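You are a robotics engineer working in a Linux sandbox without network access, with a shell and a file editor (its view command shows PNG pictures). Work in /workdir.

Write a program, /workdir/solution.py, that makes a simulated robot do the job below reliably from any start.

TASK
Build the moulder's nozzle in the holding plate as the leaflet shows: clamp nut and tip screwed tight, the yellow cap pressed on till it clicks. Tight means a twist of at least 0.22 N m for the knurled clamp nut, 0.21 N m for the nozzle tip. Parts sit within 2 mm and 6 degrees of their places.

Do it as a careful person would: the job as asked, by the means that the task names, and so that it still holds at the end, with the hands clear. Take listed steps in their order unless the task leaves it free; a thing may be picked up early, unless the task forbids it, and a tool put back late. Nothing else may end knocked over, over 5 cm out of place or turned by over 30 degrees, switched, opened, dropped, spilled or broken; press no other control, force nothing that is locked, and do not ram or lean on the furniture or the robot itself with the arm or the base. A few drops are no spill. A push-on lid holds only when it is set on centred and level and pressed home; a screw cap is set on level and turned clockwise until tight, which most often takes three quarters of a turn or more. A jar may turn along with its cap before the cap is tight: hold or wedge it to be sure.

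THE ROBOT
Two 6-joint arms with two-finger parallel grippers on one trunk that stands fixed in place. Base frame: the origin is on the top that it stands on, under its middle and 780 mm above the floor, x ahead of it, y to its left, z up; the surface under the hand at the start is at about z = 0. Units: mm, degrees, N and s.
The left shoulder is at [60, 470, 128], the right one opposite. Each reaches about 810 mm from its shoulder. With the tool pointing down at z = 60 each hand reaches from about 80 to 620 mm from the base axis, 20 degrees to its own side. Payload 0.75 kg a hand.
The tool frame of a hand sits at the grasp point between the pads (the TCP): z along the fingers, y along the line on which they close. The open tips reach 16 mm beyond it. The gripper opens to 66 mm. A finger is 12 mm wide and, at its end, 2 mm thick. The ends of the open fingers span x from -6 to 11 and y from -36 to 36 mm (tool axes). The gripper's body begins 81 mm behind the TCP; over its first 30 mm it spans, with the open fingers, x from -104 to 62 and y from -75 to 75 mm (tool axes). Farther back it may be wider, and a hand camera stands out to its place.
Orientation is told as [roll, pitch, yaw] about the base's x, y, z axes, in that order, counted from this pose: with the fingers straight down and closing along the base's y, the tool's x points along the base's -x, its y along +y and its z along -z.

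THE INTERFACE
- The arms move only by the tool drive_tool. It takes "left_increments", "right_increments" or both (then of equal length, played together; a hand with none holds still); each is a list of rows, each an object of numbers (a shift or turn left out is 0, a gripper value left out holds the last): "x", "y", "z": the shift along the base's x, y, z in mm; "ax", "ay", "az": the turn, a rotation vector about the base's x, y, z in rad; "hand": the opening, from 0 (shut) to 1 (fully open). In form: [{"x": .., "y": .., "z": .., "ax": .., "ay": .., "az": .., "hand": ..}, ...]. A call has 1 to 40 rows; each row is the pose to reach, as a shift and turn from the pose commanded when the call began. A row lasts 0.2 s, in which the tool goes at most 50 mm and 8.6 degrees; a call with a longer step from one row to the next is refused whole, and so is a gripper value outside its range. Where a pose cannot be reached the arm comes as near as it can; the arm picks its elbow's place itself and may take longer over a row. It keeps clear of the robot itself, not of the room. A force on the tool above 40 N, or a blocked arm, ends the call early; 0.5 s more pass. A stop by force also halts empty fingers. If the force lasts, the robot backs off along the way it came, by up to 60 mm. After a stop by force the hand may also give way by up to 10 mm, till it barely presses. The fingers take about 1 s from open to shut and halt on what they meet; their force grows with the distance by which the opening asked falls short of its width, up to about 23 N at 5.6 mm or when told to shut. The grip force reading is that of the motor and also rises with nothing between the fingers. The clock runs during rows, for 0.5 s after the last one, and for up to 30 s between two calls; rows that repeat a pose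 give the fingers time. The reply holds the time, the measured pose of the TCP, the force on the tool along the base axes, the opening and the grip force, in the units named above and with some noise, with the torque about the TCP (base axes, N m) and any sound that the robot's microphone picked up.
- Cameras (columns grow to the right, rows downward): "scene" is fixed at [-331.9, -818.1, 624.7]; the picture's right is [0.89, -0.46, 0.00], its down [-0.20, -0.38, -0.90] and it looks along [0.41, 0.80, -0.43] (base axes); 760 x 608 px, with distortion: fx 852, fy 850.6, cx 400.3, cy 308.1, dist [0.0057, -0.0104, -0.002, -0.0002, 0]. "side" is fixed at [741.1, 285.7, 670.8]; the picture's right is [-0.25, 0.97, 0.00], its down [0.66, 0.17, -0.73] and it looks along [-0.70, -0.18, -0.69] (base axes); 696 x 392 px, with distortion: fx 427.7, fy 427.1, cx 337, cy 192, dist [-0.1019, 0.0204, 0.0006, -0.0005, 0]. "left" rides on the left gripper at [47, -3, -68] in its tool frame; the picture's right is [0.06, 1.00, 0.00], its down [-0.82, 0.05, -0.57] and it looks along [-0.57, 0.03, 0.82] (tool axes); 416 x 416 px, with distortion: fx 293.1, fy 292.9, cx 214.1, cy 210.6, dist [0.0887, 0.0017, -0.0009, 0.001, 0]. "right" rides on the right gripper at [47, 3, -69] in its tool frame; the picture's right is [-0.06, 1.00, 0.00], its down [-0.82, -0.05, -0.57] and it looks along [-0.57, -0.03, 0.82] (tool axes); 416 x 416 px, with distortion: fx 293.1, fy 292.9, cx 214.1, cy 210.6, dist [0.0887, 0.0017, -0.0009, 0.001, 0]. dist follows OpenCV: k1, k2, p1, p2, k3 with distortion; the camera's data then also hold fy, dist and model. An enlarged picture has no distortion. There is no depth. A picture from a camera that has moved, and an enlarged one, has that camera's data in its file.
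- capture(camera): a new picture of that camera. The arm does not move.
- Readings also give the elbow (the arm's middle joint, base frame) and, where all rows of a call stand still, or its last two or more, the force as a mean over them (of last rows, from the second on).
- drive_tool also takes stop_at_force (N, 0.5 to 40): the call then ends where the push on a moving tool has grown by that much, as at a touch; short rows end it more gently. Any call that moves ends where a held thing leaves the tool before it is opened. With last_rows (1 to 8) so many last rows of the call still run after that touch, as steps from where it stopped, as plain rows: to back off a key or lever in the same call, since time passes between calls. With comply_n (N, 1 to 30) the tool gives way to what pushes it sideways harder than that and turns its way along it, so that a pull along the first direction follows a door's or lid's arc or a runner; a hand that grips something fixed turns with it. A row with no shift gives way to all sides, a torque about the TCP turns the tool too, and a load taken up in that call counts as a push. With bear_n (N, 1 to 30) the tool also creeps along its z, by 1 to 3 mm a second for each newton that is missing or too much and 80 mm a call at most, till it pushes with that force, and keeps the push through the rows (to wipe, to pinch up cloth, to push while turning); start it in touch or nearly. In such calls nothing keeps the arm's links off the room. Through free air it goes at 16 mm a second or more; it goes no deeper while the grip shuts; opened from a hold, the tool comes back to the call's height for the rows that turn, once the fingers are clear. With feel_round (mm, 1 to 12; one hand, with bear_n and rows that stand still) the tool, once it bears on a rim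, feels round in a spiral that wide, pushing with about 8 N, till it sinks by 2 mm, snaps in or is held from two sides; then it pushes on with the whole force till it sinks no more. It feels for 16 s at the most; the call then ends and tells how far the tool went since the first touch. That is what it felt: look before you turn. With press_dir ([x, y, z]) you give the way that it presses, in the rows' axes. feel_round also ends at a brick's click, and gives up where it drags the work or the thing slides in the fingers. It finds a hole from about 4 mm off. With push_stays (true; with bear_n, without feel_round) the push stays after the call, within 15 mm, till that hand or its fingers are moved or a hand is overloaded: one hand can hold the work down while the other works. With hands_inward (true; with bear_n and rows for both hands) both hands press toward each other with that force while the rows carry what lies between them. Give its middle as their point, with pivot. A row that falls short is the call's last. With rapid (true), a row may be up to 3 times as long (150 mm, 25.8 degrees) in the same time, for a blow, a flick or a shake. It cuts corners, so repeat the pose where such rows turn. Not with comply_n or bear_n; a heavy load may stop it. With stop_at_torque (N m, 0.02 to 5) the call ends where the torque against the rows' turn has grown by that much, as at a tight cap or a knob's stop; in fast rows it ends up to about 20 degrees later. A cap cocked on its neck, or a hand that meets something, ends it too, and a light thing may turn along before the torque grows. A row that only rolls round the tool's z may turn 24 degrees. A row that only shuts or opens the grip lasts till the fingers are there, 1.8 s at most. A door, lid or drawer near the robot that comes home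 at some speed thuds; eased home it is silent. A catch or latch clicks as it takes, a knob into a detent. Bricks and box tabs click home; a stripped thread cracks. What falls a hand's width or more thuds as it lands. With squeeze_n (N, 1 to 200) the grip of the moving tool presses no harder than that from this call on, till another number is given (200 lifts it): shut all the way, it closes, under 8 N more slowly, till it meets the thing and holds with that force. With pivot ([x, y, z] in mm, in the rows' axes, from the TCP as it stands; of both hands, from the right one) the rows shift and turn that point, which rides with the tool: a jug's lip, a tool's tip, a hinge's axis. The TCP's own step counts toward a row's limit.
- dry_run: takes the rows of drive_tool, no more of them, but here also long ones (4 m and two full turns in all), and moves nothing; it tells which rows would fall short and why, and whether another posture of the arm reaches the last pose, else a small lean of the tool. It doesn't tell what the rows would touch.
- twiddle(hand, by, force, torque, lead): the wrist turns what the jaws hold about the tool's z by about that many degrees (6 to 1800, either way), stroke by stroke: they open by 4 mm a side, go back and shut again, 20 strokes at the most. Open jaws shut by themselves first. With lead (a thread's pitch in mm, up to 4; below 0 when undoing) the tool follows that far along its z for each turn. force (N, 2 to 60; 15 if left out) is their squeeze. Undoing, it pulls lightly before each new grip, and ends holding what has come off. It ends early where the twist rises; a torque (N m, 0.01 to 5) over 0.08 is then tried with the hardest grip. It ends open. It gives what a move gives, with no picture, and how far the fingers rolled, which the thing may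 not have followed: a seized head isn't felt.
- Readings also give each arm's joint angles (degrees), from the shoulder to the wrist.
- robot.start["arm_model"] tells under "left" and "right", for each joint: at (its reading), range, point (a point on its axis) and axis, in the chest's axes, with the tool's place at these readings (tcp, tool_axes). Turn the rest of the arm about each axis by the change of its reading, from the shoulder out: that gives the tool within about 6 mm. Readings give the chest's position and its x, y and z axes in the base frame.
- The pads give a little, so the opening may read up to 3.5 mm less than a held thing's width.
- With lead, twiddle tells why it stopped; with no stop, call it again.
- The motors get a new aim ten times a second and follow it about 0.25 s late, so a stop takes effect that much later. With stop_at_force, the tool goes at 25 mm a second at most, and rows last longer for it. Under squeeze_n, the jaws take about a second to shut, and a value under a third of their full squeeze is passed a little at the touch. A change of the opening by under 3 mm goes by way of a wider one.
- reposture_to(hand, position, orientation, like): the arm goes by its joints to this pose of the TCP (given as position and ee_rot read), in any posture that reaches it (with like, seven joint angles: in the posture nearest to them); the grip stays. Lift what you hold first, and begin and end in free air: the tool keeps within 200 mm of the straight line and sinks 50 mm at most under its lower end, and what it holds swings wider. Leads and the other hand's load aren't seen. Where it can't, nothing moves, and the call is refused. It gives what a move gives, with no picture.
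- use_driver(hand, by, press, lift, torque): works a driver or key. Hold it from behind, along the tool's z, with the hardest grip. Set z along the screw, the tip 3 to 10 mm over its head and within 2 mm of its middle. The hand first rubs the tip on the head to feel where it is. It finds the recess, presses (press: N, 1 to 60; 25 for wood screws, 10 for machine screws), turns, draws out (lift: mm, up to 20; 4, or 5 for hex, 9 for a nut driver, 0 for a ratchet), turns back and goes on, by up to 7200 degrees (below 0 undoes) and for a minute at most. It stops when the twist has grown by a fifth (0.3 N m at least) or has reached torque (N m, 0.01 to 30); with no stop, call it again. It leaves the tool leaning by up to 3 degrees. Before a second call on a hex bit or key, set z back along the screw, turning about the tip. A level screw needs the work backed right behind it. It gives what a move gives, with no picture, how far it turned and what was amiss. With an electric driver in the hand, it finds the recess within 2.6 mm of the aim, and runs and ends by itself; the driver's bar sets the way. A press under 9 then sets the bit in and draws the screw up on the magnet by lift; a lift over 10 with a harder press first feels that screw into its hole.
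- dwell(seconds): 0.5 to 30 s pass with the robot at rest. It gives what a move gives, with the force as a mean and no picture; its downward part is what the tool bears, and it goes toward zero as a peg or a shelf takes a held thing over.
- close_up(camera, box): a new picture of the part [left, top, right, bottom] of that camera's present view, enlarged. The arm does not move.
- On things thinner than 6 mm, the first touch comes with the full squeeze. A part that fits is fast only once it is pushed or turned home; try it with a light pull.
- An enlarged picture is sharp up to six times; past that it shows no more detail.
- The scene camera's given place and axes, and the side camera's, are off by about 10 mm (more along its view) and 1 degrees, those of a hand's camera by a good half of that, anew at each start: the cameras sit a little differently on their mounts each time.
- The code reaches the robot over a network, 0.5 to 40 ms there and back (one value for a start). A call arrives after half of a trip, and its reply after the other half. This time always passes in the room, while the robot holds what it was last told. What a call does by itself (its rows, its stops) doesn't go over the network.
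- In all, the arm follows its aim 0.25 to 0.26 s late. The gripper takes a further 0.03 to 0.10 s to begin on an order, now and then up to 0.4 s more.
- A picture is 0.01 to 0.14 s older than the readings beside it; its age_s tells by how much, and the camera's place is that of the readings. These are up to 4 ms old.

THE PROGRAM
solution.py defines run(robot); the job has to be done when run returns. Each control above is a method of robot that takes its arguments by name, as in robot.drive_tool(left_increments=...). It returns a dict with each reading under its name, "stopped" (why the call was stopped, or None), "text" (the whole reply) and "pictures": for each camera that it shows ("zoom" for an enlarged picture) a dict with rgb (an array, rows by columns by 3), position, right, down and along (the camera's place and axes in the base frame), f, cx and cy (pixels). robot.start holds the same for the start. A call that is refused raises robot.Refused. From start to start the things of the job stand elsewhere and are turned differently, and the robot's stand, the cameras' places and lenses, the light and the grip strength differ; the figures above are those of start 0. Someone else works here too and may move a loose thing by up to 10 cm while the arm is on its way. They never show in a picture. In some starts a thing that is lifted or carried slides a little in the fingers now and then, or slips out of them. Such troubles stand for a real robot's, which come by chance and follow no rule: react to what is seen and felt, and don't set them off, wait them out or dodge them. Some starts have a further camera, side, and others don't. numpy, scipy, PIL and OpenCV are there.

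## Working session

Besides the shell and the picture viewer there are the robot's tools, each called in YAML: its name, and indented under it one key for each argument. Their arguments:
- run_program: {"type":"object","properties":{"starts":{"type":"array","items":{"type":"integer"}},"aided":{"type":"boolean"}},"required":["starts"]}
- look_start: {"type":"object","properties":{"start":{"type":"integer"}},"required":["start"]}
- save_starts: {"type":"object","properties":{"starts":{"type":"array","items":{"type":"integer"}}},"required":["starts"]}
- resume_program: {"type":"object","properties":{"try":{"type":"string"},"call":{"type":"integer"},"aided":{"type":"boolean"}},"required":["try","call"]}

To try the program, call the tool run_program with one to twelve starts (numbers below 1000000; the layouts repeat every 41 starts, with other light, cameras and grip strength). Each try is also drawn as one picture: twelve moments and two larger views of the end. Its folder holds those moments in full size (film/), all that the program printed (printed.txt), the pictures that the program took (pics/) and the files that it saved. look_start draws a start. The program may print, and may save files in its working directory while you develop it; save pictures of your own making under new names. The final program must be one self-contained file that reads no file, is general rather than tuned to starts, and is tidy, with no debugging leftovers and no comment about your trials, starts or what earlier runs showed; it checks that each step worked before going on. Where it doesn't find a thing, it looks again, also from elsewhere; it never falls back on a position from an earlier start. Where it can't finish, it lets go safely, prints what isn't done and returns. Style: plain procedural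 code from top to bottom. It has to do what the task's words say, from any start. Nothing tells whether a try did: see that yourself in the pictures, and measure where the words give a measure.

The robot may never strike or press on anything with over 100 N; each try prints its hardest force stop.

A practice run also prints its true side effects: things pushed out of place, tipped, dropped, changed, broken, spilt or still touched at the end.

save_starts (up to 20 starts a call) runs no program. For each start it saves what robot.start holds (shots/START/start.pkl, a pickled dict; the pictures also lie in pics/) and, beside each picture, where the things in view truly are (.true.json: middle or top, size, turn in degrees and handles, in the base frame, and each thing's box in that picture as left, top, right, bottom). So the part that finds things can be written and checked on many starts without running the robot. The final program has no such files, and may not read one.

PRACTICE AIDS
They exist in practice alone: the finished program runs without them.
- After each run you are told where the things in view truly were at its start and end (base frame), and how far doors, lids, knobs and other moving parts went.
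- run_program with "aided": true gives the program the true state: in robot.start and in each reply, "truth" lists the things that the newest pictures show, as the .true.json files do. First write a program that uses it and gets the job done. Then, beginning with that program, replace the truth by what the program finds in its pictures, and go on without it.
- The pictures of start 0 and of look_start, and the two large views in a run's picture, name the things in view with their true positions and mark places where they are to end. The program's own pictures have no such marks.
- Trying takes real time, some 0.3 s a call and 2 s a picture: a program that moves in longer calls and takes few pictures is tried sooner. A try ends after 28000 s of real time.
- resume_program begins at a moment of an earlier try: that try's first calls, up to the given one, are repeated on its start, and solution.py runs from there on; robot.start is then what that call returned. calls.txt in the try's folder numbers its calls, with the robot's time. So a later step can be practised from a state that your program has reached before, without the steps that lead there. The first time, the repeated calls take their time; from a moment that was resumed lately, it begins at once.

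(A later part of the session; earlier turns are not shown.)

```bash
cd /workdir; cat src/15_* src/20_* src/25_*
```

```text
# ---------------------------------------------------------------- the parts, drawn from the foot up


def turned(outer, inner=(), hexagon=False):
    """A round or hexagonal piece; outer and inner list (width, height) pairs. A hexagon has a corner along y."""
    outer, inner = (np.array(profile, float).reshape(-1, 2) * [0.5, 1] for profile in (outer, inner))
    return SimpleNamespace(outer=outer, inner=inner, hexagon=hexagon, box=None)


def block(low, high):
    return SimpleNamespace(box=np.array([low, high], float))


def depth_in(pieces, points):
    """About how far points lie inside the pieces; negative outside."""
    x, y, z = np.moveaxis(points, -1, 0)
    deepest = np.full(z.shape, -1e3)
    for piece in pieces:
        if piece.box is not None:
            depth = np.minimum(points - piece.box[0], piece.box[1] - points).min(-1)
        else:
            r = np.maximum(abs(x), abs(x) / 2 + abs(y) * 0.866) if piece.hexagon else np.hypot(x, y)
            radii, heights = piece.outer.T
            depth = np.minimum(np.interp(z, heights, radii) - r, np.minimum(z - heights[0], heights[-1] - z))
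            if len(piece.inner):
                depth = np.minimum(depth, r - np.interp(z, *piece.inner.T[::-1], left=-99))
        deepest = np.maximum(deepest, depth)
    return deepest


def along(a, b, spacing=2.0):
    """Rows of a point and the direction there, along a straight edge."""
    count = int(np.clip(length(b - a) / spacing, 1, 30))
    return np.c_[a + np.outer((np.arange(count) + 0.5) / count, b - a), np.tile(unit(b - a), (count, 1))]


def around(radius, height, angles):
    return np.c_[radius * np.cos(angles), radius * np.sin(angles), np.full(len(angles), height)]


def evenly(count):
    return np.arange(count) * 2 * np.pi / count


def sharp_edges(piece):
    if piece.box is not None:
        corners = np.array(list(product(*piece.box.T)))
        return [along(a, b) for a, b in combinations(corners, 2) if np.count_nonzero(a - b) == 1]
    edges = []
    for profile in piece.outer, piece.inner:
        if piece.hexagon:
            rims = [around(r / 0.866, z, evenly(6) + np.pi / 2) for r, z in profile]
            edges += [along(a, b) for rim in rims for a, b in zip(rim, np.roll(rim, 1, 0))]
            edges += [along(a, b) for low, high in zip(rims, rims[1:]) for a, b in zip(low, high)]
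        else:
            edges += [np.c_[around(r, z, evenly(40)), around(1, 0, evenly(40) + np.pi / 2)] for r, z in profile if r]
    return edges


def outline(kind, eye):
    """The edges of a kind of thing, with the flanks that its round pieces show to an eye in its own frame."""
    edges = [kind.edges]
    for piece in kind.pieces:
        if piece.box is None and not piece.hexagon:
            for (r0, z0), (r1, z1) in zip(piece.outer, piece.outer[1:]):
                cosine = (r0 + (r1 - r0) * (eye[2] - z0) / max(z1 - z0, 0.1)) / (length(eye[:2]) + 1e-6)
                if z1 - z0 > 3 and abs(cosine) < 1:
                    angles = heading(eye) + np.arccos(cosine) * np.array([-1, 1])
                    edges += [along(a, b, 1.5) for a, b in zip(around(r0, z0, angles), around(r1, z1, angles))]
    return np.concatenate(edges)


def new_kind(name, colour, *pieces, period=0, grips=()):
    """A kind of thing, with points on its edges, just under its skin and just outside it.

    period is the turn about its axis, in degrees, after which it looks the same; 0 for round things.
    grips are the heights at which it may be gripped, the best first."""
    kind = SimpleNamespace(name=name, colour=colour, pieces=pieces, period=period * DEG, grips=grips)
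    for piece in pieces:
        piece.edges = np.concatenate(sharp_edges(piece))
    kind.edges = np.concatenate([piece.edges for piece in pieces])
    low, high = kind.edges[:, :3].min(0), kind.edges[:, :3].max(0)
    kind.height, kind.radius, kind.middle = high[2], high[0], Z * high[2] / 2
    kind.size = length(kind.edges[:, :3] - kind.middle).max()
    points = CHANCE.uniform(low - 8, high + 8, (20000, 3))
    kind.core = points[depth_in(pieces[:1] if colour != "steel" else pieces, points) > 0.8][:90]
    kind.halo = points[abs(depth_in(pieces, points) + 5) < 2][:90]
    return kind


def new_thing(kind, pose):
    return SimpleNamespace(kind=kind, pose=pose, share=0.0)


def middle_of(thing):
    return to_world(thing.pose, thing.kind.middle)


def turned_to(thing, axes):
    """The thing's pose with other axes and the same middle."""
    return middle_of(thing) - axes @ thing.kind.middle, axes


def upended(thing):
    return turned_to(thing, thing.pose[1] @ DOWN)


def lowest(kind, pose):
    return to_world(pose, kind.edges[:, :3])[:, 2].min()


def gaps(things, points):
    """About how far points are from the nearest of the things, up to 60 mm; negative inside."""
    nearest = np.full(points.shape[:-1], 60.0)
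    squares = np.einsum("...i,...i", points, points)
    for thing in things:
        middle = middle_of(thing)
        near = squares - points @ (2 * middle) < (thing.kind.size + 60) ** 2 - middle @ middle
        if near.any():
            nearest[near] = np.minimum(nearest[near], -depth_in(thing.kind.pieces, to_local(thing.pose, points[near])))
    return nearest


def ring(width, height, bore, bevel=1.0):
    return turned([(width, 0), (width, height)], [(bore, bevel), (bore, height - bevel), (bore + 2 * bevel, height)])


PLATE = new_kind("holding plate", "brass", turned([(52.5, 20), (52.5, 32)], [(33.2, 20), (33.2, 30.5), (36.2, 32)], True),
                 block((-70, -55, 0), (70, 55, 20)), period=180)
BODY = new_kind("nozzle body", "steel",
                turned([(28, 18), (28, 96), (27, 96), (27, 110), (23, 110), (23, 127.2), (21.4, 128)],
                       [(17.2, 40), (17.2, 127), (19.1, 128)]),
                turned([(32, 0), (32, 18)], hexagon=True), period=60, grips=(104, 84, 60))
FILTER = new_kind("melt filter", "brass", turned([(13.8, 0), (16, 1.1), (16, 14.9), (13.8, 16)]), grips=(12.5,))
ELEMENT = new_kind("mixing element", "steel",
                   turned([(14, 0), (16, 1), (16, 17), (14, 18)], [(12.6, 0.1), (0, 0.2), (0, 17.8), (12.6, 17.9)]), grips=(14,))
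INSULATOR = new_kind("insulating ring", "white", ring(42, 9, 29), grips=(6.5,))
BAND = new_kind("heater band", "brass", ring(40, 20, 29), block((-8, 19, 3), (8, 28, 17)), period=360, grips=(12,))
SENSOR = new_kind("sensor ring", "green", ring(38, 9, 29), block((-2.7, 18, 2.5), (2.7, 29, 6.5)), period=360, grips=(6.5,))
NUT = new_kind("knurled clamp nut", "black", turned([(45.8, 0), (45.8, 11), (43.8, 12)], [(27, 1), (27, 11), (29, 12)]),
               grips=(7,))
SEAL = new_kind("copper sealing ring", "copper", ring(30, 8, 23.8, 0.8), grips=(6,))
TIP = new_kind("nozzle tip", "steel", turned([(32, 0), (32, 16)], hexagon=True),
               turned([(30, 16), (19, 26), (12, 26), (12, 34), (8, 36)], [(3, 35.9)]), period=60, grips=(8,))
CAP = new_kind("tip cap", "yellow",
               turned([(18, 0), (18, 12), (17.6, 13.8), (15.2, 15)], [(14.6, 0), (12.6, 1), (12.6, 11), (0, 11.1)]), grips=(8,))
MATS = new_kind("mats", "blue", block((0, -284, 0), (218, -100.5, 8)), block((0, 96.5, 0), (218, 284, 8)))
FURNITURE = new_kind("furniture", "", block((243, -196, 0), (284, -148, 4)), block((251, -184, 0), (277, -158, 80)),
                     block((259, -215, 70), (350, -125, 95)), block((265, -215, 95), (350, -125, 172)),
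                     block((26, -700, 0), (300, -302, 35)), block((297, -560, 0), (500, -215, 12)),
                     block((336, -560, 0), (500, -205, 178)), block((108, 300, 0), (272, 560, 64)),
                     block((285, 297, 0), (500, 600, 30)))
LEAFLET = new_kind("leaflet", "", block((0, -110, 0), (6, 297, 308)), block((0, -90, 0), (60, 297, 308)))
TRUNK = new_kind("trunk", "", turned([(104, 0), (104, 47)]), block((-40, -39, 47), (40, 39, 75)), turned([(64, 75), (64, 105)]))
MAST = new_kind("mast", "", turned([(56, 0), (56, 600)]))
ARM_BASE = new_kind("arm's base", "", turned([(224, 0), (224, 20), (160, 22), (160, 180)]))
UNKNOWN = new_kind("room for unknown things", "", block((30, -330, -400), (400, 400, 120)))
KINDS = [PLATE, BAND, SENSOR, INSULATOR, SEAL, CAP, FILTER, TIP, BODY, NUT, ELEMENT]
ONE_WAY_UP = BODY.name, TIP.name, CAP.name
INSIDE = FILTER.name, ELEMENT.name


# ---------------------------------------------------------------- pictures


def camera_pose(picture):
    u, _, v = np.linalg.svd(np.array([picture["right"], picture["down"], picture["along"]]).T)
    return np.array(picture["position"]), u @ v


def new_view(arm, picture):
    rgb = np.ascontiguousarray(picture["rgb"], np.uint8)
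    f, cx, cy = picture["f"], picture["cx"], picture["cy"]
    if "dist" in picture:
        lens = np.array([[f, 0, cx], [0, picture["fy"], cy], [0, 0, 1]])
        maps = cv2.initUndistortRectifyMap(lens, np.array(picture["dist"], float), None,
                                           np.array([[f, 0, cx], [0, f, cy], [0, 0, 1]]), rgb.shape[1::-1], cv2.CV_32F)
        rgb = cv2.remap(rgb, *maps, cv2.INTER_CUBIC, borderMode=cv2.BORDER_REPLICATE)
    view = SimpleNamespace(arm=arm, q=arm.q, opening=arm.opening, rgb=rgb, f=f, centre=np.array([cx, cy]), distances=None)
    place_view(view)
    view.free = past_fingers(view, 0.6)
    return view


def place_view(view):
    view.tool = arm_pose(view.arm, view.q + joint_error(view.arm.errors, view.q))
    view.pose = chain(view.tool, view.arm.mount)


def wide_view(job, arm):
    return new_view(arm, job.robot.capture(camera=arm.side)["pictures"][arm.side])


def close_view(job, arm, point, radius):
    """An enlarged picture of what lies within radius of a point."""
    lens = arm.lens
    size = min(lens["rgb"].shape[:2])
    local = to_local(chain(tool_pose(arm), arm.mount), point)
    depth = max(local[2], 10.0)
    half = np.clip(lens["f"] * radius * length(local) / depth ** 2, size / 12, size / 2)
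    middle = np.clip(local[:2] / depth * lens["f"] + [lens["cx"], lens["cy"]], half, size - half)
    box = np.r_[middle - half, middle + half].round().astype(int).tolist()
    return new_view(arm, job.robot.close_up(camera=arm.side, box=box)["pictures"]["zoom"])


def project(view, points):
    local = to_local(view.pose, points)
    return local[..., :2] / np.maximum(local[..., 2:], 1.0) * view.f + view.centre


def sight_lines(view, pixels):
    """Unit directions, in the camera's axes, of the lines of sight through pixels."""
    flat = (pixels - view.centre) / view.f
    return unit(np.concatenate([flat, np.ones_like(flat[..., :1])], -1))


def sample(image, pixels):
    """The image's values at pixels (any shape by 2), between pixels too."""
    flat = pixels.reshape(-1, 2).astype(np.float32)
    grid = np.concatenate([flat, np.zeros((256 - len(flat) % 256, 2), np.float32)]).reshape(-1, 256, 2)
    values = cv2.remap(image, grid, None, cv2.INTER_LINEAR, borderMode=cv2.BORDER_REPLICATE)
    return values.reshape(-1, *image.shape[2:])[:len(flat)].reshape(pixels.shape[:-1] + image.shape[2:])


def in_frame(view, pixels, margin=5):
    return np.all((pixels > margin) & (pixels < np.array(view.rgb.shape[1::-1]) - 1 - margin), -1)


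# ---------------------------------------------------------------- fitting drawings to pictures

DIRECTIONS = 12


def past(view, clouds):
    """A mask of the pixels that are left free by convex things, each given as a cloud of points."""
    mask = np.ones(view.rgb.shape[:2], np.uint8)
    for cloud in clouds:
        corners = project(view, cloud[to_local(view.pose, cloud)[:, 2] > 4])
        if len(corners):
            cv2.fillPoly(mask, [cv2.convexHull(corners.astype(np.int32))], 0)
    return mask


def past_fingers(view, margin):
    return past(view, to_world(view.tool, finger_points(view.opening, np.array([-margin, 18, 55, 85]), margin)))


def edge_distances(view):
    """For each direction, how far every pixel is from an edge that runs that way, in quarter pixels."""
    if view.distances is None:
        smooth = cv2.GaussianBlur(np.sqrt(view.rgb.astype(np.float32) + 10), (0, 0), 0.7 if view.f < 400 else 1.3)
        dx, dy = (cv2.Sobel(smooth, cv2.CV_32F, *order) * 100 for order in ((1, 0), (0, 1)))
        channel = (dx ** 2 + dy ** 2).argmax(-1)[..., None]
        dx, dy = (np.take_along_axis(d, channel, -1)[..., 0] for d in (dx, dy))
        grain = np.percentile(np.hypot(dx, dy), 35) + 3
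        edges = cv2.Canny(dx.astype(np.int16), dy.astype(np.int16), 2.5 * grain, 4 * grain, L2gradient=True) > 0
        runs = np.arctan2(dx, -dy)
        maps = [cv2.distanceTransform(np.uint8(~(edges & (abs(wrap(runs - angle, np.pi)) < 17 * DEG))), cv2.DIST_L2, 5)
                for angle in evenly(DIRECTIONS) / 2]
        view.distances = np.uint8(np.minimum(maps, 63) * 4)
    return view.distances


def in_sight(view, points, things):
    """Which points lie in the picture and are hidden neither by the fingers nor by the things."""
    pixels = project(view, points)
    seen = in_frame(view, pixels) & (sample(view.free, pixels) > 0)
    lines = unit(view.pose[0] - points)
    for thing in things:
        near = seen & (length(np.cross(middle_of(thing) - points, lines)) < thing.kind.size)
        if near.any():
            steps = np.r_[np.arange(0.8, 25, 1.5), np.arange(26, 150, 6)] if thing.kind.colour else np.arange(12, 200, 16)
            rays = to_local(thing.pose, points[near])[:, None] + (lines[near] @ thing.pose[1])[:, None] * steps[:, None]
            seen[near] = depth_in(thing.kind.pieces, rays).max(1) < 0.08
    return seen


def seen_edges(view, kind, pose, others):
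    """The points of a thing's edges that a view shows, in the thing's frame, and their directions in the picture."""
    edges = outline(kind, to_local(pose, view.pose[0]))
    edges = edges[in_sight(view, to_world(pose, edges[:, :3]), [new_thing(kind, pose), *others])]
    run = project(view, to_world(pose, edges[:, :3] + 0.1 * edges[:, 3:])) - project(view, to_world(pose, edges[:, :3]))
    return edges[:, :3], np.round(heading(run.T) / np.pi * DIRECTIONS).astype(int) % DIRECTIONS


def edge_shares(kind, places, turns, views, others, tolerance):
    """For poses close to the first, the share of a drawing that lies on edges of the right direction in the views."""
    total, count = np.zeros(len(places)), 0
    for view in views:
        points, directions = seen_edges(view, kind, (places[0], turns[0]), others)
        if len(points):
            points = points @ turns.transpose(0, 2, 1) + places[:, None]
            pixel = length(points[0].mean(0) - view.pose[0]) / view.f
            worth = 1 / (1 + (np.arange(256, dtype=np.float32) / 4 / max(tolerance / pixel, 1.0)) ** 2)
            at = np.clip(project(view, points) + 0.5, 0, len(view.rgb) - 1).astype(np.int32)
            total += worth[edge_distances(view)[directions, at[..., 1], at[..., 0]]].sum(1)
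            count += len(directions)
    return total / max(count, 30)


def fit(kind, pose, views, spread, axes=np.eye(3), others=(), tolerance=0.15, crowd=300, rounds=14):
    """The pose near a given one at which a drawing best matches the views, and the share of it that does.

    spread tells how far it may shift along and turn about the given axes, in mm and degrees."""
    spread = np.array(spread) * [1, 1, 1, DEG, DEG, DEG]
    mean, scatter = np.zeros(6), np.eye(6)
    for k, leeway in enumerate(np.geomspace(max(0.3 * spread[:3].max(), tolerance), tolerance / 2, rounds)):
        trials = np.r_[[mean], CHANCE.multivariate_normal(mean, scatter, crowd * (3 if k == 0 else 1))]
        turns = Rotation.from_rotvec((trials * spread)[:, 3:] @ axes.T).as_matrix() @ pose[1]
        places = to_world(pose, kind.middle) + (trials * spread)[:, :3] @ axes.T - turns @ kind.middle
        shares = edge_shares(kind, places, turns, views, others, max(leeway, tolerance))
        order = np.argsort(0.002 * (trials ** 2).sum(1) - shares)[:crowd // 10]
        steps = trials[order] - mean
        mean, scatter = trials[order].mean(0), 0.8 * steps.T @ steps / len(steps) + 0.1 * scatter
    return (places[order[0]], turns[order[0]]), shares[order[0]]
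```

```bash
cd /workdir; cat src/30_* src/40_* src/50_*
```

```text
# ---------------------------------------------------------------- self-calibration

MAT_TOP = 8.0
MAP_CORNER, MAP_SHAPE = np.array([-60.0, -440.0]), (560, 1060)


def map_points(level):
    """The points of the bench map, one to a millimetre, at a height."""
    cells = np.indices(MAP_SHAPE).transpose(1, 2, 0) + MAP_CORNER
    return np.dstack([cells, np.broadcast_to(level, MAP_SHAPE)]).astype(np.float32)


def top_view(view, points):
    """The view as seen from straight above, and where it shows the bench."""
    pixels = project(view, points).astype(np.float32)
    near = length(points - view.pose[0]) < 1.6 * view.pose[0][2]
    shown = cv2.remap(past_fingers(view, 3.0), pixels, None, cv2.INTER_NEAREST) > 0
    return cv2.remap(view.rgb, pixels, None, cv2.INTER_CUBIC), shown & near & in_frame(view, pixels)


def is_blue(rgb):
    r, g, b = np.moveaxis(rgb.astype(np.float32), -1, 0)
    return (b > 1.35 * r + 6) & (b > 1.08 * g)


def landmarks(view, points):
    rgb, shown = top_view(view, points)
    grey = cv2.cvtColor(rgb, cv2.COLOR_RGB2GRAY)
    sift = cv2.SIFT_create(contrastThreshold=0.02, enable_precise_upscale=True)
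    found = sift.detect(grey, cv2.erode(shown.astype(np.uint8), np.ones((13, 13))))
    found = [cv2.KeyPoint(*at, size, 0) for at, size in {(k.pt, k.size) for k in found if k.size < 16}]
    if len(found) < 8:
        return None
    found, looks = sift.compute(grey, found)
    at = np.array([k.pt for k in found])
    places = np.c_[at[:, ::-1] + MAP_CORNER, np.full(len(at), MAT_TOP)]
    on_mat = sample(cv2.blur(is_blue(rgb).astype(np.float32), (15, 15)), at) > 0.4
    return SimpleNamespace(places=places, looks=looks, on_mat=on_mat, lines=sight_lines(view, project(view, places)))


def shared_landmarks(views, gate):
    """Rows of: two views, a landmark's line of sight in each, and whether it seems printed on a mat."""
    points = map_points(MAT_TOP)
    marks = [landmarks(view, points) for view in views]
    rows = [np.zeros((0, 9))]
    for (i, a), (j, b) in combinations([(i, m) for i, m in enumerate(marks) if m], 2):
        unlike = np.where(cdist(a.places, b.places) < gate, cdist(a.looks, b.looks), 400.0)
        best = unlike.argmin(1)
        first, second = np.sort(unlike, 1)[:, :2].T
        sure = np.flatnonzero((first < 0.75 * second) & (first < 220) & (unlike.argmin(0)[best] == np.arange(len(best))))
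        if len(sure) >= 5:
            sure = sure[np.linspace(0, len(sure) - 1, min(len(sure), 50)).astype(int)]
            rows.append(np.c_[np.tile([i, j], (len(sure), 1)), a.lines[sure], b.lines[best[sure]], a.on_mat[sure]])
    return np.concatenate(rows)


def landmark_gaps(views, shared):
    """By how much the two lines of sight to each landmark miss each other, in space and at the mats' height."""
    places, axes = (np.array([view.pose[k] for view in views]) for k in (0, 1))
    i, j = shared[:, :2].T.astype(int)
    a, b = np.einsum("nij,nj->ni", axes[i], shared[:, 2:5]), np.einsum("nij,nj->ni", axes[j], shared[:, 5:8])
    flat = places[i] + a * (MAT_TOP - places[i, 2:]) / a[:, 2:] - places[j] - b * (MAT_TOP - places[j, 2:]) / b[:, 2:]
    base = places[j] - places[i]
    return np.sum(flat * unit(np.cross(base, a + b)), 1), flat[:, :2]


def fingertips_seen(arm, views):
    """Where an arm's camera sees the point midway between the open fingertips, in its own frame."""
    corners = finger_points(FULL_OPENING, np.array([0, 14.0])).reshape(2, 4, 2, 3)
    edges = [along(a, b, 0.7) for near, _, far, _ in corners for a, b in (near, far, (near[0], far[0]))]
    fingers = SimpleNamespace(edges=np.concatenate(edges), pieces=[], middle=FINGER_REACH * Z, size=0)
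    own = [SimpleNamespace(**{**vars(view), "pose": arm.mount, "free": view.free | 1}) for view in views if view.arm is arm]
    pose, _ = max((fit(fingers, (0 * Z, np.eye(3)), own, (1.5, 1, 2.5, 0, 0, 0.4), tolerance=0.3, crowd=100) for _ in range(3)),
                  key=lambda entry: entry[1])
    return to_local(arm.mount, to_world(pose, fingers.middle))


def calibrate(job, views):
    """Find the joints' errors and the cameras' mounts from landmarks that several views share, and from the fingertips."""
    spread = np.tile(np.r_[np.array([1.5, 2, 2, 3, 2, 2, 2, 2]) * DEG, 3.5, 3.5, 9, np.full(3, 0.5 * DEG)], 2)

    def adopt(guess):
        for arm, values in zip(job.arms, (guess * spread).reshape(2, -1)):
            arm.errors = values[:8]
            arm.mount = chain(arm.given_mount, (values[8:11], turn(values[11:])))
        for view in views:
            place_view(view)

    def misfit(guess):
        adopt(guess)
        spatial, flat = landmark_gaps(views, shared)
        tip_gaps = [20 * (to_local(arm.mount, FINGER_REACH * Z) - seen) for arm, seen in zip(job.arms, tips)]
        return np.concatenate([spatial * weight * ~printed, (flat * (weight * printed)[:, None]).ravel(), guess, *tip_gaps])

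    guess, tips = np.zeros(len(spread)), []
    adopt(guess)
    for gate, scales in ((110, (20, 10, 5, 2.5)), (30, (2, 1, 0.7, 0.6))):
        shared = shared_landmarks(views, gate)
        for scale in scales:
            if scale == 0.7:
                tips = [fingertips_seen(arm, views) for arm in job.arms]
            spatial, flat = landmark_gaps(views, shared)
            printed = (shared[:, 8] > 0) & (length(flat) < 3 * scale)
            weight = 1 / np.hypot(scale, np.where(printed, length(flat), spatial))
            guess = least_squares(misfit, guess, max_nfev=4).x
            adopt(guess)
    DBG("calibrated", printed.sum(), np.median(length(flat[printed])))
    return printed.sum() > 100 and np.median(length(flat[printed])) < 1.5


# ---------------------------------------------------------------- finding things

CELL = 3.0
POSSIBLE, LIKELY, SURE = 0.12, 0.25, 0.33
MAT_COLOUR = np.array([0.58, 0.77, 1.04])
# Bounds on log(red / green), log(blue / green) and log(green), with the colours balanced on the mats.
COLOURS = {
    "steel": [((-0.11, -0.09, -1.6), (0.07, 0.15, 9)), ((-0.11, -0.09, -0.6), (0.07, 0.15, 9))],
    "black": [((-0.14, -0.09, -9), (0.07, 0.18, -0.25))],
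    "white": [((-0.08, -0.13, -0.3), (0.08, 0.08, 9)), ((-0.08, -0.13, 0.2), (0.08, -0.01, 9))],
    "brass": [((0.08, -1.1, -9), (0.33, -0.38, 9)), ((0.08, -0.85, -9), (0.3, -0.42, 9))],
    "yellow": [((0.05, -9, -9), (0.4, -0.7, 9)), ((0.05, -9, -9), (0.4, -0.88, 9))],
    "green": [((-9, -9, -9), (-0.3, -0.12, 9))],
    "copper": [((0.25, -0.4, -9), (9, 0.1, 9)), ((0.35, -0.9, -9), (9, 0.1, 9))],
}


def find_bench(job, views):
    """Find the two blue mats, lay out the furniture by them, and balance each camera's colours on them."""
    points, votes = map_points(MAT_TOP), np.zeros(MAP_SHAPE, np.float32)
    for view in views:
        rgb, shown = top_view(view, points)
        votes += shown * (is_blue(rgb) - 0.5)
    corner = np.array([-20, -304, 4])
    pattern = depth_in(MATS.pieces, np.indices((258, 608, 1)).transpose(1, 2, 3, 0)[:, :, 0] + corner) > 0
    at = cv2.minMaxLoc(cv2.matchTemplate(np.sign(votes), np.float32(pattern - 0.5), cv2.TM_CCORR))[3]
    guess = np.r_[MAP_CORNER + at[::-1] - corner[:2], 0], np.eye(3)
    pose, share = fit(MATS, guess, views, (3, 3, 0, 0, 0, 1), tolerance=0.6, crowd=100, rounds=8)
    job.mats = new_thing(MATS, pose)
    job.fixed = [new_thing(FURNITURE, pose), new_thing(LEAFLET, chain(pose, (219 * X, turn(Y * 29.7 * DEG)))),
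                 new_thing(TRUNK, (0 * Z, np.eye(3))), new_thing(MAST, (80 * Z, turn(-Y * 22 * DEG)))]
    for arm in job.arms:
        job.fixed.append(new_thing(ARM_BASE, (arm.shoulder * [1, 1, 0], np.eye(3))))
        blue = np.concatenate([view.rgb[is_blue(view.rgb)] for view in views if view.arm is arm])
        arm.balance = MAT_COLOUR / (np.median(blue, 0) + 3)
    return share > 0.3


def standing(job, *without):
    """All that is known to stand on the bench."""
    return [thing for thing in job.fixed + job.built + job.loose if all(thing is not other for other in without)]


def ground(job, points):
    """The height of the bench or the mat under points."""
    return MAT_TOP * (depth_in(MATS.pieces, to_local(job.mats.pose, points) * [1, 1, 0] + 4 * Z) > 0)


def colour_mask(view, colour):
    """From 0 to 1 for each pixel: how well it has a colour."""
    r, g, b = np.moveaxis(np.log((cv2.GaussianBlur(view.rgb, (0, 0), 0.8) + 3.0) * view.arm.balance), -1, 0)
    hues = np.dstack([r - g, b - g, g])
    return np.mean([np.all((hues > low) & (hues < high), -1) for low, high in COLOURS[colour]], 0).astype(np.float32)


def colour_volume(views, colour, top, others):
    """For each cell of the space over the bench, the share of views in which it has a colour that no other thing explains."""
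    total = np.zeros((int(top / CELL), int(MAP_SHAPE[0] / CELL), int(MAP_SHAPE[1] / CELL), 2), np.float32)
    for view in views:
        steep = -sight_lines(view, np.indices(view.rgb.shape[:2]).T) @ view.pose[1][2]
        mask = colour_mask(view, colour)
        unexplained = past(view, [to_world(thing.pose, piece.edges[:, :3]) for thing in others for piece in thing.kind.pieces])
        weight = np.float32(past_fingers(view, 2.0) * np.clip(steep - 0.5, 0, 1) * np.maximum(unexplained, 0.5 - 0.46 * (mask > 0)))
        layers = np.dstack([mask * weight, weight])
        lens = np.array([[view.f, 0, view.centre[0]], [0, view.f, view.centre[1]], [0, 0, 1]]) @ view.pose[1].T
        for k in range(min(len(total), int(view.pose[0][2] / CELL) - 10)):
            warp = lens @ np.c_[CELL * Y, CELL * X, np.r_[MAP_CORNER, k * CELL] - view.pose[0]]
            total[k] += cv2.warpPerspective(layers, warp, total.shape[2:0:-1], flags=cv2.INTER_LINEAR | cv2.WARP_INVERSE_MAP)
    return np.ascontiguousarray(np.moveaxis((total[..., 0] + 0.08) / (total[..., 1] + 0.3), 0, -1))


def likely_poses(kind, views, others, count):
    """Rough poses at which a kind of thing would fill a patch of its colour, the best first."""
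    volume = colour_volume(views, kind.colour, 2 * kind.size + 30 if kind is not PLATE else 50, others)
    origin = np.r_[MAP_CORNER, 0]
    blurred = cv2.blur(volume, (int(min(kind.size, 30) / CELL * 3),) * 2)
    cells = np.argwhere((volume > 0.4) & (volume > blurred + 0.1))
    cells = cells[(gaps(others, cells * CELL + origin) > 1) & (cells[:, 1] * CELL + origin[1] < 570)]
    if not len(cells):
        return []

    def worth(places, turns):
        points = np.r_[kind.core, kind.halo] @ turns.transpose(0, 2, 1) + places[:, None]
        at = np.clip((points - origin) / CELL + 0.5, 0, np.array(volume.shape) - 1).astype(np.int32)
        values, split = volume[at[..., 0], at[..., 1], at[..., 2]], len(kind.core)
        foot = points[:, :split, 2].min(1) - kind.core[:, 2].min()
        return values[:, :split].mean(1) - 0.8 * values[:, split:].mean(1) - np.interp(foot, (-20, -1, 9, 35, 90), (0.6, 0, 0, 0.2, 1))

    odds = (volume - blurred)[tuple(cells.T)].astype(float) ** 3
    seeds = CHANCE.choice(cells, 12000, p=odds / odds.sum()) * CELL + origin
    tilts = CHANCE.choice([0, 0, 0, 20, 40, 70, 90, 90, 110, 180], len(seeds)) * DEG * (kind is not PLATE)
    turns = Rotation.from_euler("zxz", np.c_[CHANCE.uniform(0, 7, len(seeds)), tilts, CHANCE.uniform(0, 7, len(seeds))]).as_matrix()
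    places = seeds - np.einsum("nij,nj->ni", turns, CHANCE.choice(kind.core, len(seeds)))
    scores, found = worth(places, turns), []
    middles = places + turns @ kind.middle
    for _ in range(3 * count):
        best = scores.argmax()
        middle, axes = middles[best], turns[best]
        for scale in np.geomspace(1, 0.25, 8):
            steps = np.r_[np.zeros((1, 6)), CHANCE.normal(0, scale, (200, 6))]
            tried = Rotation.from_rotvec(steps[:, 3:] * 0.2 * (Z if kind is PLATE else 1)).as_matrix() @ axes
            values = worth(middle + 4 * steps[:, :3] - tried @ kind.middle, tried)
            middle, axes = middle + 4 * steps[values.argmax(), :3], tried[values.argmax()]
        scores[np.minimum(length(middles - middle), length(middles - middles[best])) < 15] = -9
        found.append((values.max(), middle, axes))
    kept = []
    for value, middle, axes in sorted(found, key=lambda entry: -entry[0]):
        if value > 0.1 and all(length(middle - middle_of(other)) > 14 for other in kept):
            kept.append(new_thing(kind, (middle - axes @ kind.middle, axes)))
    return kept[:count]


def best_views(views, point, others, count=4):
    seeing = [view for view in views if in_sight(view, point + 6 * np.r_[np.eye(3), -np.eye(3)], others).sum() >= 4]
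    return sorted(seeing, key=lambda view: length(view.pose[0] - point) / view.f)[:count]


def colour_share(thing, views, others):
    points = to_world(thing.pose, thing.kind.core)
    values = [sample(colour_mask(view, thing.kind.colour), project(view, points))[in_sight(view, points, others)] for view in views]
    return np.concatenate([[0.0], *values]).mean()


def likeness(job, thing, views, tolerance):
    """How much better a thing matches the views where it is than just beside, less what speaks against it."""
    others = standing(job, thing)
    places = thing.pose[0] + np.r_[[0 * Z], around(4, 0, evenly(12)), around(7, 0, evenly(12))]
    shares = edge_shares(thing.kind, places, np.array([thing.pose[1]] * len(places)), views, others, tolerance)
    points = to_world(thing.pose, thing.kind.edges[:, :3])
    sunk = ground(job, points).min() - points[:, 2].min()
    overlap = np.mean(gaps(others, to_world(thing.pose, thing.kind.core)) < -2)
    doubt = 0.03 * max(sunk - 3.5, 0) + 0.6 * max(overlap - 0.1, 0)
    return (shares[0] - shares[1:].mean()) * min(1.0, colour_share(thing, views, others) + 0.4) - doubt


def make_out(job, thing, views, tolerance):
    """Settle how a roughly placed thing stands or lies. Tells how well it then matches the views."""
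    kind, rough, others = thing.kind, thing.pose[1], standing(job, thing)

    def take_best(attitudes, shift, keep):
        tried = [fit(kind, turned_to(thing, axes), views, (shift,) * 3 + (3, 3, 3), others=others, tolerance=0.5 + shift / 4,
                     crowd=60, rounds=2) for axes in attitudes]
        sway = min(6, 150 / kind.size)
        tried = [fit(kind, pose, views, (1.2, 1.2, 1.5, sway, sway, sway if kind.period else 0), pose[1], others, tolerance, 120, 9)
                 for pose, _ in sorted(tried, key=lambda entry: -entry[1])[:keep]]
        thing.pose = max(tried, key=lambda entry: entry[1])[0]

    directions = [Z] if kind is PLATE else [rough[:, 2], -rough[:, 2], Z]
    if kind.size < 40:
        directions += [-Z, *around(0.34, 0.94, evenly(5)), *around(1, 0, evenly(12 if kind is TIP else 9))]
    take_best([swing(rough[:, 2], direction) @ rough for direction in directions
               if direction[2] >= 0 or kind.name in ONE_WAY_UP], 2.5 + kind.size / 30, 3)
    if kind is CAP:
        take_best([thing.pose[1], upended(thing)[1]], 0.7, 2)
    if kind.period:
        take_best([thing.pose[1] @ turn(Z * spin) for spin in np.arange(0, kind.period - 0.1, 12 * DEG)], 0.7, 2)
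    return likeness(job, thing, views, tolerance)


def spot(job, kind, views, count=1):
    """Things of a kind that the views show and that aren't known yet, the surest first."""
    found, others = [], standing(job)
    for thing in likely_poses(kind, views, others, count + 5):
        seeing = best_views(views, middle_of(thing), others)
        rivals = [other for other in found if length(middle_of(other) - middle_of(thing)) < 1.3 * kind.radius]
        if seeing and all(other.share < SURE for other in rivals) and sum(other.share > SURE for other in found) < count:
            thing.share = make_out(job, thing, seeing, 0.5) - 0.08 / len(seeing)
            found = sorted(found + [thing], key=lambda other: -other.share)
    return [thing for k, thing in enumerate(found) if thing.share > POSSIBLE
            and all(length(middle_of(other) - middle_of(thing)) > kind.size for other in found[:k])]


# ---------------------------------------------------------------- moving without touching


def grid(*axes):
    return np.array(list(product(*axes)), float)


FINGER_STATIONS = np.array([0, 3, 6, 10, 14, 19, 25, 32, 40, 50, 62, 75, 90.0])
HAND_POINTS = np.r_[grid((-22, 0, 22), np.linspace(-75, 75, 9), (-85, -105)), grid((36, 58), (-16, 0, 16), (-66, -90)),
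                    grid((-104, -80, -56), (-30, 0, 30), (-104,)), grid((-115, -75, -35, 5, 45), (-35, 0, 35), (-125, -160))]
PARKED = {"left": (np.array([300.0, 500, 250]), hand_axes(0)), "right": (np.array([260.0, -470, 250]), hand_axes(0))}


def clearances(job, arm, way, opening, others, load=None):
    """For each set of joint angles, the gap from the arm and its load to the things, and that to the bench."""
    local = np.r_[finger_points(opening, FINGER_STATIONS).reshape(-1, 3), HAND_POINTS]
    bulk = np.r_[np.tile(0.05 * FINGER_STATIONS, 8), np.full(len(HAND_POINTS), 6.0)]
    if load:
        local = np.r_[local, to_world(load.pose, np.r_[load.kind.edges[::6, :3], load.kind.core[::3]])]
    bulk = np.r_[bulk, np.zeros(len(local) - len(bulk)), np.full(6, 38.0)]
    points = []
    for q in way:
        place, axes = arm_pose(arm, q + joint_error(arm.errors, q))
        forearm = around(np.sin(q[1] + q[2]), np.cos(q[1] + q[2]), q[:1])
        points.append(np.r_[to_world((place, axes), local), place - HAND * axes[:, 2] - forearm * np.arange(0, 300, 50)[:, None]])
    points = np.array(points)
    return (gaps(others, points) - bulk).min(1), (np.minimum(points[..., 2], gaps([job.mats], points)) - bulk).min(1)


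def effort(a, b):
    """About how many rows it takes from one set of joint angles to another."""
    return length((a - b) * [12, 12, 9, 6, 6, 6])


def route(job, arm, goal):
    """Joint angles that lead to a pose, over and around what stands on the bench; None if there is no way."""
    ends, last = [tool_pose(arm), goal], readings_for(arm, goal)

    def room(way):
        return np.minimum(*clearances(job, arm, way, arm.opening, standing(job), arm.holds))

    def above(pose, reach):
        shift = Z * CHANCE.uniform(20, 220) + CHANCE.normal(0, reach, 3) * [1, 1, 0]
        return np.clip(readings_for(arm, shifted(pose, shift)), JOINT_LOW + 8 * DEG, JOINT_HIGH - 2 * DEG)

    options = [[arm.q, last]]
    for k in range(150):
        options.append([arm.q, *(above(end, k / 2) for end in (ends, ends, ends[:1], ends[1:])[k % 4]), last])
    at_ends = np.minimum(room([arm.q, last]) - 2, 5)
    for stops in sorted(options, key=lambda stops: sum(map(effort, stops, stops[1:])) + len(stops)):
        way = np.concatenate([np.linspace(a, b, int(2.5 * effort(a, b)) + 3) for a, b in zip(stops, stops[1:])])
        needed = [min(20, at_ends[0] + 7 * effort(arm.q, q), at_ends[1] + 7 * effort(q, last)) for q in way]
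        if all(np.all(room(way[k::3]) > needed[k::3]) for k in range(3)):
            return [q for a, b in zip(stops, stops[1:]) for q in joint_way(arm, a, b)]
    return None


def go(job, arm, pose):
    """Take a hand to a pose in free air, with the other one out of the way. Tells whether it got there."""
    for other in job.arms:
        if other is not arm and pose is not PARKED[arm.side] and not park(job, other):
            return False
    for _ in range(3):
        way = route(job, arm, pose) or route(job, arm, pose)
        if not way:
            break
        if follow(job, [(arm, way)]) and length(tool_pose(arm)[0] - pose[0]) < 15:
            return True
    return False


def reach(job, arm, pose):
    if not go(job, arm, pose):
        raise Setback("the hand didn't get to its place")


def park(job, arm):
    return length(tool_pose(arm)[0] - PARKED[arm.side][0]) < 30 or go(job, arm, PARKED[arm.side])


def strain(arm, *poses):
    """Nought for poses well within an arm's reach, one at its limit, and endless beyond."""
    room = min(joint_room(arm, pose) for pose in poses)
    return np.inf if room < 0 else max(0.0, 1 - room / (20 * DEG))
```

```bash
cd /workdir; cat src/55_* src/60_*
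```

```text
# ---------------------------------------------------------------- looking

# Places of the hands, with their yaw and pitch in degrees, from which they see the whole bench.
SURVEY = {
    "left": [(300, 230, 220, 0, 25), (150, 300, 220, 0, 30), (130, 150, 220, 0, 30), (170, 40, 200, 0, 25),
             (320, 90, 200, 0, 20), (340, 400, 220, -20, 25), (290, 470, 200, -70, 0), (310, 330, 200, -125, 0),
             (330, 260, 200, -180, 0), (230, 400, 190, -130, 0)],
    "right": [(300, -60, 195, 0, 20), (150, 0, 200, 0, 25), (130, -150, 220, 0, 30), (170, -300, 220, 0, 30),
              (330, -310, 220, 0, 25), (340, -170, 220, 20, 25), (290, -200, 190, 70, 0), (310, -150, 200, 125, 0),
              (300, -120, 200, 180, 0), (230, -40, 190, 130, 0)],
}
PATIENCE = 3600.0  # seconds of working and thinking


def survey(job):
    views = []
    for stops in zip(*(SURVEY[arm.side] for arm in job.arms)):
        poses = [(np.array(stop[:3], float), hand_axes(stop[3] * DEG, stop[4] * DEG)) for stop in stops]
        follow(job, [(arm, joint_way(arm, arm.q, readings_for(arm, pose))) for arm, pose in zip(job.arms, poses)])
        views += [wide_view(job, arm) for arm in job.arms]
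    return views


def look_at(job, point, side, distance, others, radius=8.0):
    """Bring a camera to where it sees a point, from near a given side. Returns its arm, or None."""
    if job.reply["t"] + time.process_time() > PATIENCE:
        raise Stuck("it is taking too long")
    options, failures = [], 0
    for arm, k in product(job.arms, range(500)):
        direction = unit(unit(side) + CHANCE.normal(0, k / 900, 3))
        eye = point + direction * (distance + CHANCE.uniform(0, 110))
        axes = hand_axes(CHANCE.uniform(0, 2 * np.pi))
        axes = swing(axes @ arm.mount[1] @ [0, CHANCE.uniform(-0.35, 0.05), 1], -direction) @ axes
        pose = eye - axes @ arm.mount[0], axes
        cost = strain(arm, pose) + 4 * angle_between(direction, side) + length(eye - point) / 100
        if cost < np.inf and axes[2, 2] < -0.4:
            options.append((cost + 0.06 * effort(arm.q, readings_for(arm, pose)), arm, pose, eye))
    for _, arm, pose, eye in sorted(options, key=lambda option: option[0]):
        line = np.linspace(point + 20 * unit(eye - point), eye, 25)
        if failures < 5 and np.all(gaps(others, line) > np.linspace(radius, 0, 25)) and \
                min(clearances(job, arm, [readings_for(arm, pose)], FULL_OPENING, standing(job))) > 18:
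            if go(job, arm, pose):
                if arm.opening < FULL_OPENING - 5:
                    set_fingers(job, arm, FULL_OPENING)
                return arm
            failures += 1
    DBG("NO VIEW", point, failures)
    return None


def close_views(job, thing, sides, margin=10.0):
    views, point = [], middle_of(thing)
    for side in sides:
        arm = look_at(job, point, side, 110 + 1.3 * thing.kind.size, standing(job, thing), 4.0)
        if arm:
            views.append(close_view(job, arm, point, thing.kind.size + margin))
    return views


def look_around(job, points):
    """Wide views of points from high enough to pass over things that aren't known yet."""
    views, known = [], job.fixed
    job.fixed = known + [new_thing(UNKNOWN, (0 * Z, np.eye(3)))]
    for point in points:
        arm = look_at(job, point, Z - 0.2 * X + CHANCE.normal(0, 0.2, 3), 230, known, 0.0)
        if arm:
            views.append(wide_view(job, arm))
    job.fixed = known
    return views


def inspect(job, thing):
    """Look closely at a loose thing from two sides and settle its pose. Tells whether it is there."""
    axis = thing.pose[1][:, 2]
    side = 1.2 * unit(axis * [1, 1, 0]) if abs(axis[2]) < 0.6 and thing.kind is not BODY else 0.5 * Y
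    views = close_views(job, thing, [Z + side, Z - side])
    thing.share = make_out(job, thing, views, 0.25) if views else 0
    return thing.share > LIKELY


def forget(job, thing):
    job.last_seen = middle_of(thing)
    job.loose = [other for other in job.loose if other is not thing]
    job.doubtful = [other for other in job.doubtful if other is not thing]


def take_stock(job, views):
    """Strike off the things that the views show to be gone, and look in them for those that are missing."""
    for thing in job.loose:
        seeing = best_views(views, middle_of(thing), standing(job, thing))
        if len(seeing) > 1 and make_out(job, thing, seeing, 0.5) < POSSIBLE:
            forget(job, thing)
    job.doubtful = []
    for kind in KINDS:
        missing = max(sum(step.kind is kind for step in STEPS), 1) - sum(thing.kind is kind for thing in job.built + job.loose)
        if missing > 0:
            found = spot(job, kind, views, missing)
            job.loose, job.doubtful = job.loose + found[:missing], job.doubtful + found[missing:]


def put_upright(job, thing):
    """Take a thing that seems nearly upright to stand squarely on the bench."""
    if tilt(thing.pose) < min(10, 150 / thing.kind.size + 2) * DEG:
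        place, axes = turned_to(thing, swing(thing.pose[1][:, 2], Z) @ thing.pose[1])
        above = place[2] - ground(job, place)
        thing.pose = place - Z * above * (abs(above) < 4), axes


def locate(job, kind):
    """A loose thing of a kind. If none is known, look around where one was last seen, then all over the bench."""
    for search in range(5):
        if search == 1:
            take_stock(job, look_around(job, job.last_seen * [1, 1, 0] + around(60, 10, evenly(4))))
        elif search:
            sweep = [(x, y * way, 10) for x, way in ((220, 1), (80, -1), (-90, 1)) for y in range(-300, 301, 120)]
            take_stock(job, look_around(job, to_world(job.mats.pose, sweep + CHANCE.uniform(-30, 30, 3) * [1, 1, 0])))
        for thing in sorted((thing for thing in job.loose + job.doubtful if thing.kind is kind),
                            key=lambda thing: tilt(thing.pose) / 4 - thing.share + CHANCE.uniform(0, 0.1 * job.setbacks)):
            forget(job, thing)
            job.loose.append(thing)
            if (thing.share > LIKELY and tilt(thing.pose) < 10 * DEG) or inspect(job, thing):
                put_upright(job, thing)
                return thing
            forget(job, thing)
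    raise Stuck(f"the {kind.name} can't be found")


# ---------------------------------------------------------------- choosing grips and places

PAD = np.array([3.5, 0.0, 12.0])
APPROACH = 36.0
HOVER = 20.0
POCKET_FLOOR = 20.0
POCKET_PLAY = 3.3 * DEG  # how far the body can turn either way
IN_LINE = -POCKET_PLAY / 2  # the terminals' spin


def new_step(kind, mouth, seat, lead_in):
    """A part's foot enters at mouth and comes to rest at seat, both above the body's foot. Past lead_in it can't catch."""
    return SimpleNamespace(kind=kind, mouth=mouth, seat=seat, lead_in=lead_in)


STEPS = [new_step(BODY, 12, 0, 7), new_step(FILTER, 128, 40, 4.5),
         *(new_step(ELEMENT, 128, 56 + 17.3 * k, 5) for k in range(4)),
         new_step(INSULATOR, 128, 18, 42), new_step(BAND, 128, 27, 42), new_step(BAND, 128, 47, 42),
         new_step(SENSOR, 128, 67, 42), new_step(BAND, 128, 76, 42), new_step(NUT, 128, 102, 22),
         new_step(SEAL, 128, 110, 9), new_step(TIP, 128, 124, 1.5), new_step(CAP, 154, 145.5, 4.5)]


def grip_width(kind):
    return 28.0 if kind is BODY else 2 * kind.radius


def seat_pose(job, height, spin=0.0):
    """The pose of a part on the nozzle's axis. At no spin its terminal points away from the robot."""
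    return job.nozzle[0] + Z * height, job.nozzle[1] @ turn(Z * spin)


def way_to_mount(job, arm, load, step):
    """The spin at which a hand can best mount its load, and how far it can lead it in; None if it can't."""
    def hand(spin, depth):
        return chain(seat_pose(job, step.mouth - depth, spin), inverse(load.pose))

    spins = {BODY.name: evenly(6), BAND.name: [IN_LINE], SENSOR.name: [IN_LINE]}.get(load.kind.name, evenly(18))
    costs = [strain(arm, hand(spin, -HOVER), hand(spin, step.lead_in)) + 0.2 * abs(readings_for(arm, hand(spin, 0))[3::2]).sum()
             for spin in spins]
    depths = np.linspace(step.lead_in + 2.5, min(step.mouth - step.seat, 2.5 * step.lead_in + 7), 12)
    for cost, spin in sorted(zip(costs, spins))[:5]:
        if cost < np.inf:
            way = [readings_for(arm, hand(spin, depth)) for depth in (-HOVER, 0, *depths)]
            free = np.minimum(*clearances(job, arm, way, grip_width(load.kind) + 4, standing(job, job.wanted))) > -0.3
            if free[:3].all():
                return SimpleNamespace(cost=cost, spin=spin, depth=depths[np.cumprod(free).sum() - 3])
    return None


def free_spots(job, kind):
    """Level places with room around them that both arms reach well, the best first."""
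    spots = grid(np.arange(100, 340, 12), np.arange(-130, 130, 12), (0,))
    spots[:, 2] = ground(job, spots)
    rims = spots[:, None] + around(kind.radius + 8, 0, evenly(12))
    level = np.all(ground(job, rims) == spots[:, 2:], 1)
    others = standing(job, job.wanted)
    room = gaps(others, rims + 5 * Z).min(1) + 0.3 * gaps(others, spots[:, None] + around(70, 60, evenly(12))).min(1)
    return spots[np.argsort(0.08 * length(spots - [170, 10, 0]) + CHANCE.normal(0, 1, len(spots)) - room - 100 * level)]


def way_to_set_down(job, arm, load):
    """Where a hand can stand its load up or, failing that, lay it down so that it can be stood up next time."""
    kind, others, options = load.kind, standing(job, job.wanted), []
    for rank, spot in enumerate(free_spots(job, kind)[:40:8]):
        for yaw, lean in product(evenly(12), (0, 90) if kind is BODY else (0, 9, 18, 90, 102)):
            back = -load.pose[1][2] * [1, 1, 0] + 1e-3 * X
            axes = turn(Z * yaw) @ turn(unit(np.cross(back, Z)) * lean * DEG)
            place = spot - axes @ kind.middle
            pose = place + Z * (spot[2] - lowest(kind, (place, axes))), axes
            hand = chain(pose, inverse(load.pose))
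            awkward = 4 + abs(axes[1, 2]) + axes[0, 2] if lean > 45 else lean / 12
            options.append((strain(arm, hand, shifted(hand, APPROACH * Z)) + awkward + 0.2 * rank, pose, hand))
    for cost, pose, hand in sorted((option for option in options if option[0] < np.inf), key=lambda option: option[0]):
        way = [readings_for(arm, shifted(hand, shift)) for shift in (0, HOVER * Z, -APPROACH * hand[1][:, 2])]
        beside, below = clearances(job, arm, way, grip_width(kind) + 14, others, load)
        if beside.min() > 6 and below.min() > -1:
            return SimpleNamespace(cost=cost, pose=pose, hand=hand)
    return None


def possible_grips(job, thing):
    """The ways in which either hand can get at a thing, the easiest first."""
    kind, grips = thing.kind, []
    slope = np.sin(tilt(thing.pose))
    ends = [thing.pose, upended(thing)] if kind.name not in ONE_WAY_UP and slope > 0.7 else [thing.pose]
    spins = evenly(6) + np.pi / 2 if kind is TIP else evenly(24)
    for end, (rank, height), spin, lean in product(ends, enumerate(kind.grips), spins, np.arange(-180, 180, 9) * DEG):
        axes = hand_axes(spin + (heading(end[1][2]) if slope > 0.1 and kind is not TIP else 0), lean)
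        local = Z * height - axes @ PAD, axes
        pose = chain(end, local)
        if -pose[1][2, 2] > 0.55 and abs(pose[1][2, 1]) < 0.4:
            for arm in job.arms:
                cost = strain(arm, pose, shifted(pose, -APPROACH * pose[1][:, 2])) + 2.5 * abs(lean) + 0.3 * rank
                cost += abs(pose[1][2, 1]) + (0.1 * abs(height - 58) * slope if kind is BODY else 0)
                if cost < np.inf:
                    cost += 0.015 * effort(arm.q, readings_for(arm, pose)) + CHANCE.uniform(0, 0.01 + 0.3 * job.setbacks)
                    grips.append(SimpleNamespace(arm=arm, pose=pose, load=new_thing(kind, inverse(local)), cost=cost,
                                                 sort=(arm.side, rank, lean, spin if kind.period else 0), room=-9))
    for arm, extra in product(job.arms, (18, 12, 7)):
        own = [grip for grip in grips if grip.arm is arm and grip.room < extra / 2]
        if own:
            way = [readings_for(arm, shifted(grip.pose, -back * grip.pose[1][:, 2])) for grip in own for back in (0, 16, APPROACH)]
            beside, below = (gap.reshape(-1, 3).min(1) for gap in clearances(job, arm, way, grip_width(kind) + extra, standing(job)))
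            for grip, room in zip(own, np.where(below > -0.7, np.minimum(beside, extra / 2), -9)):
                if room > grip.room:
                    grip.room, grip.opening = room, grip_width(kind) + extra
    for grip in grips:
        grip.cost += np.interp(grip.room, (-3, 0, 2, 5, 9), (20, 9, 3, 0.6, 0))
    return sorted((grip for grip in grips if grip.room > -3), key=lambda grip: grip.cost)


def choose_grip(job, thing, step):
    """The best grip from which a thing can be mounted, or else be set down in a better way."""
    grips = possible_grips(job, thing)
    best, least = None, np.inf
    for onward, detour in ((lambda grip: way_to_mount(job, grip.arm, grip.load, step), 0),
                           (lambda grip: way_to_set_down(job, grip.arm, grip.load), 3)):
        tried = set()
        for grip in grips:
            if grip.sort not in tried and grip.cost + detour < least and len(tried) < (10 if detour else 120):
                tried.add(grip.sort)
                way = onward(grip)
                if way and grip.cost + way.cost + detour < least:
                    best, least = grip, grip.cost + way.cost + detour
                    best.way = way
    return best
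```

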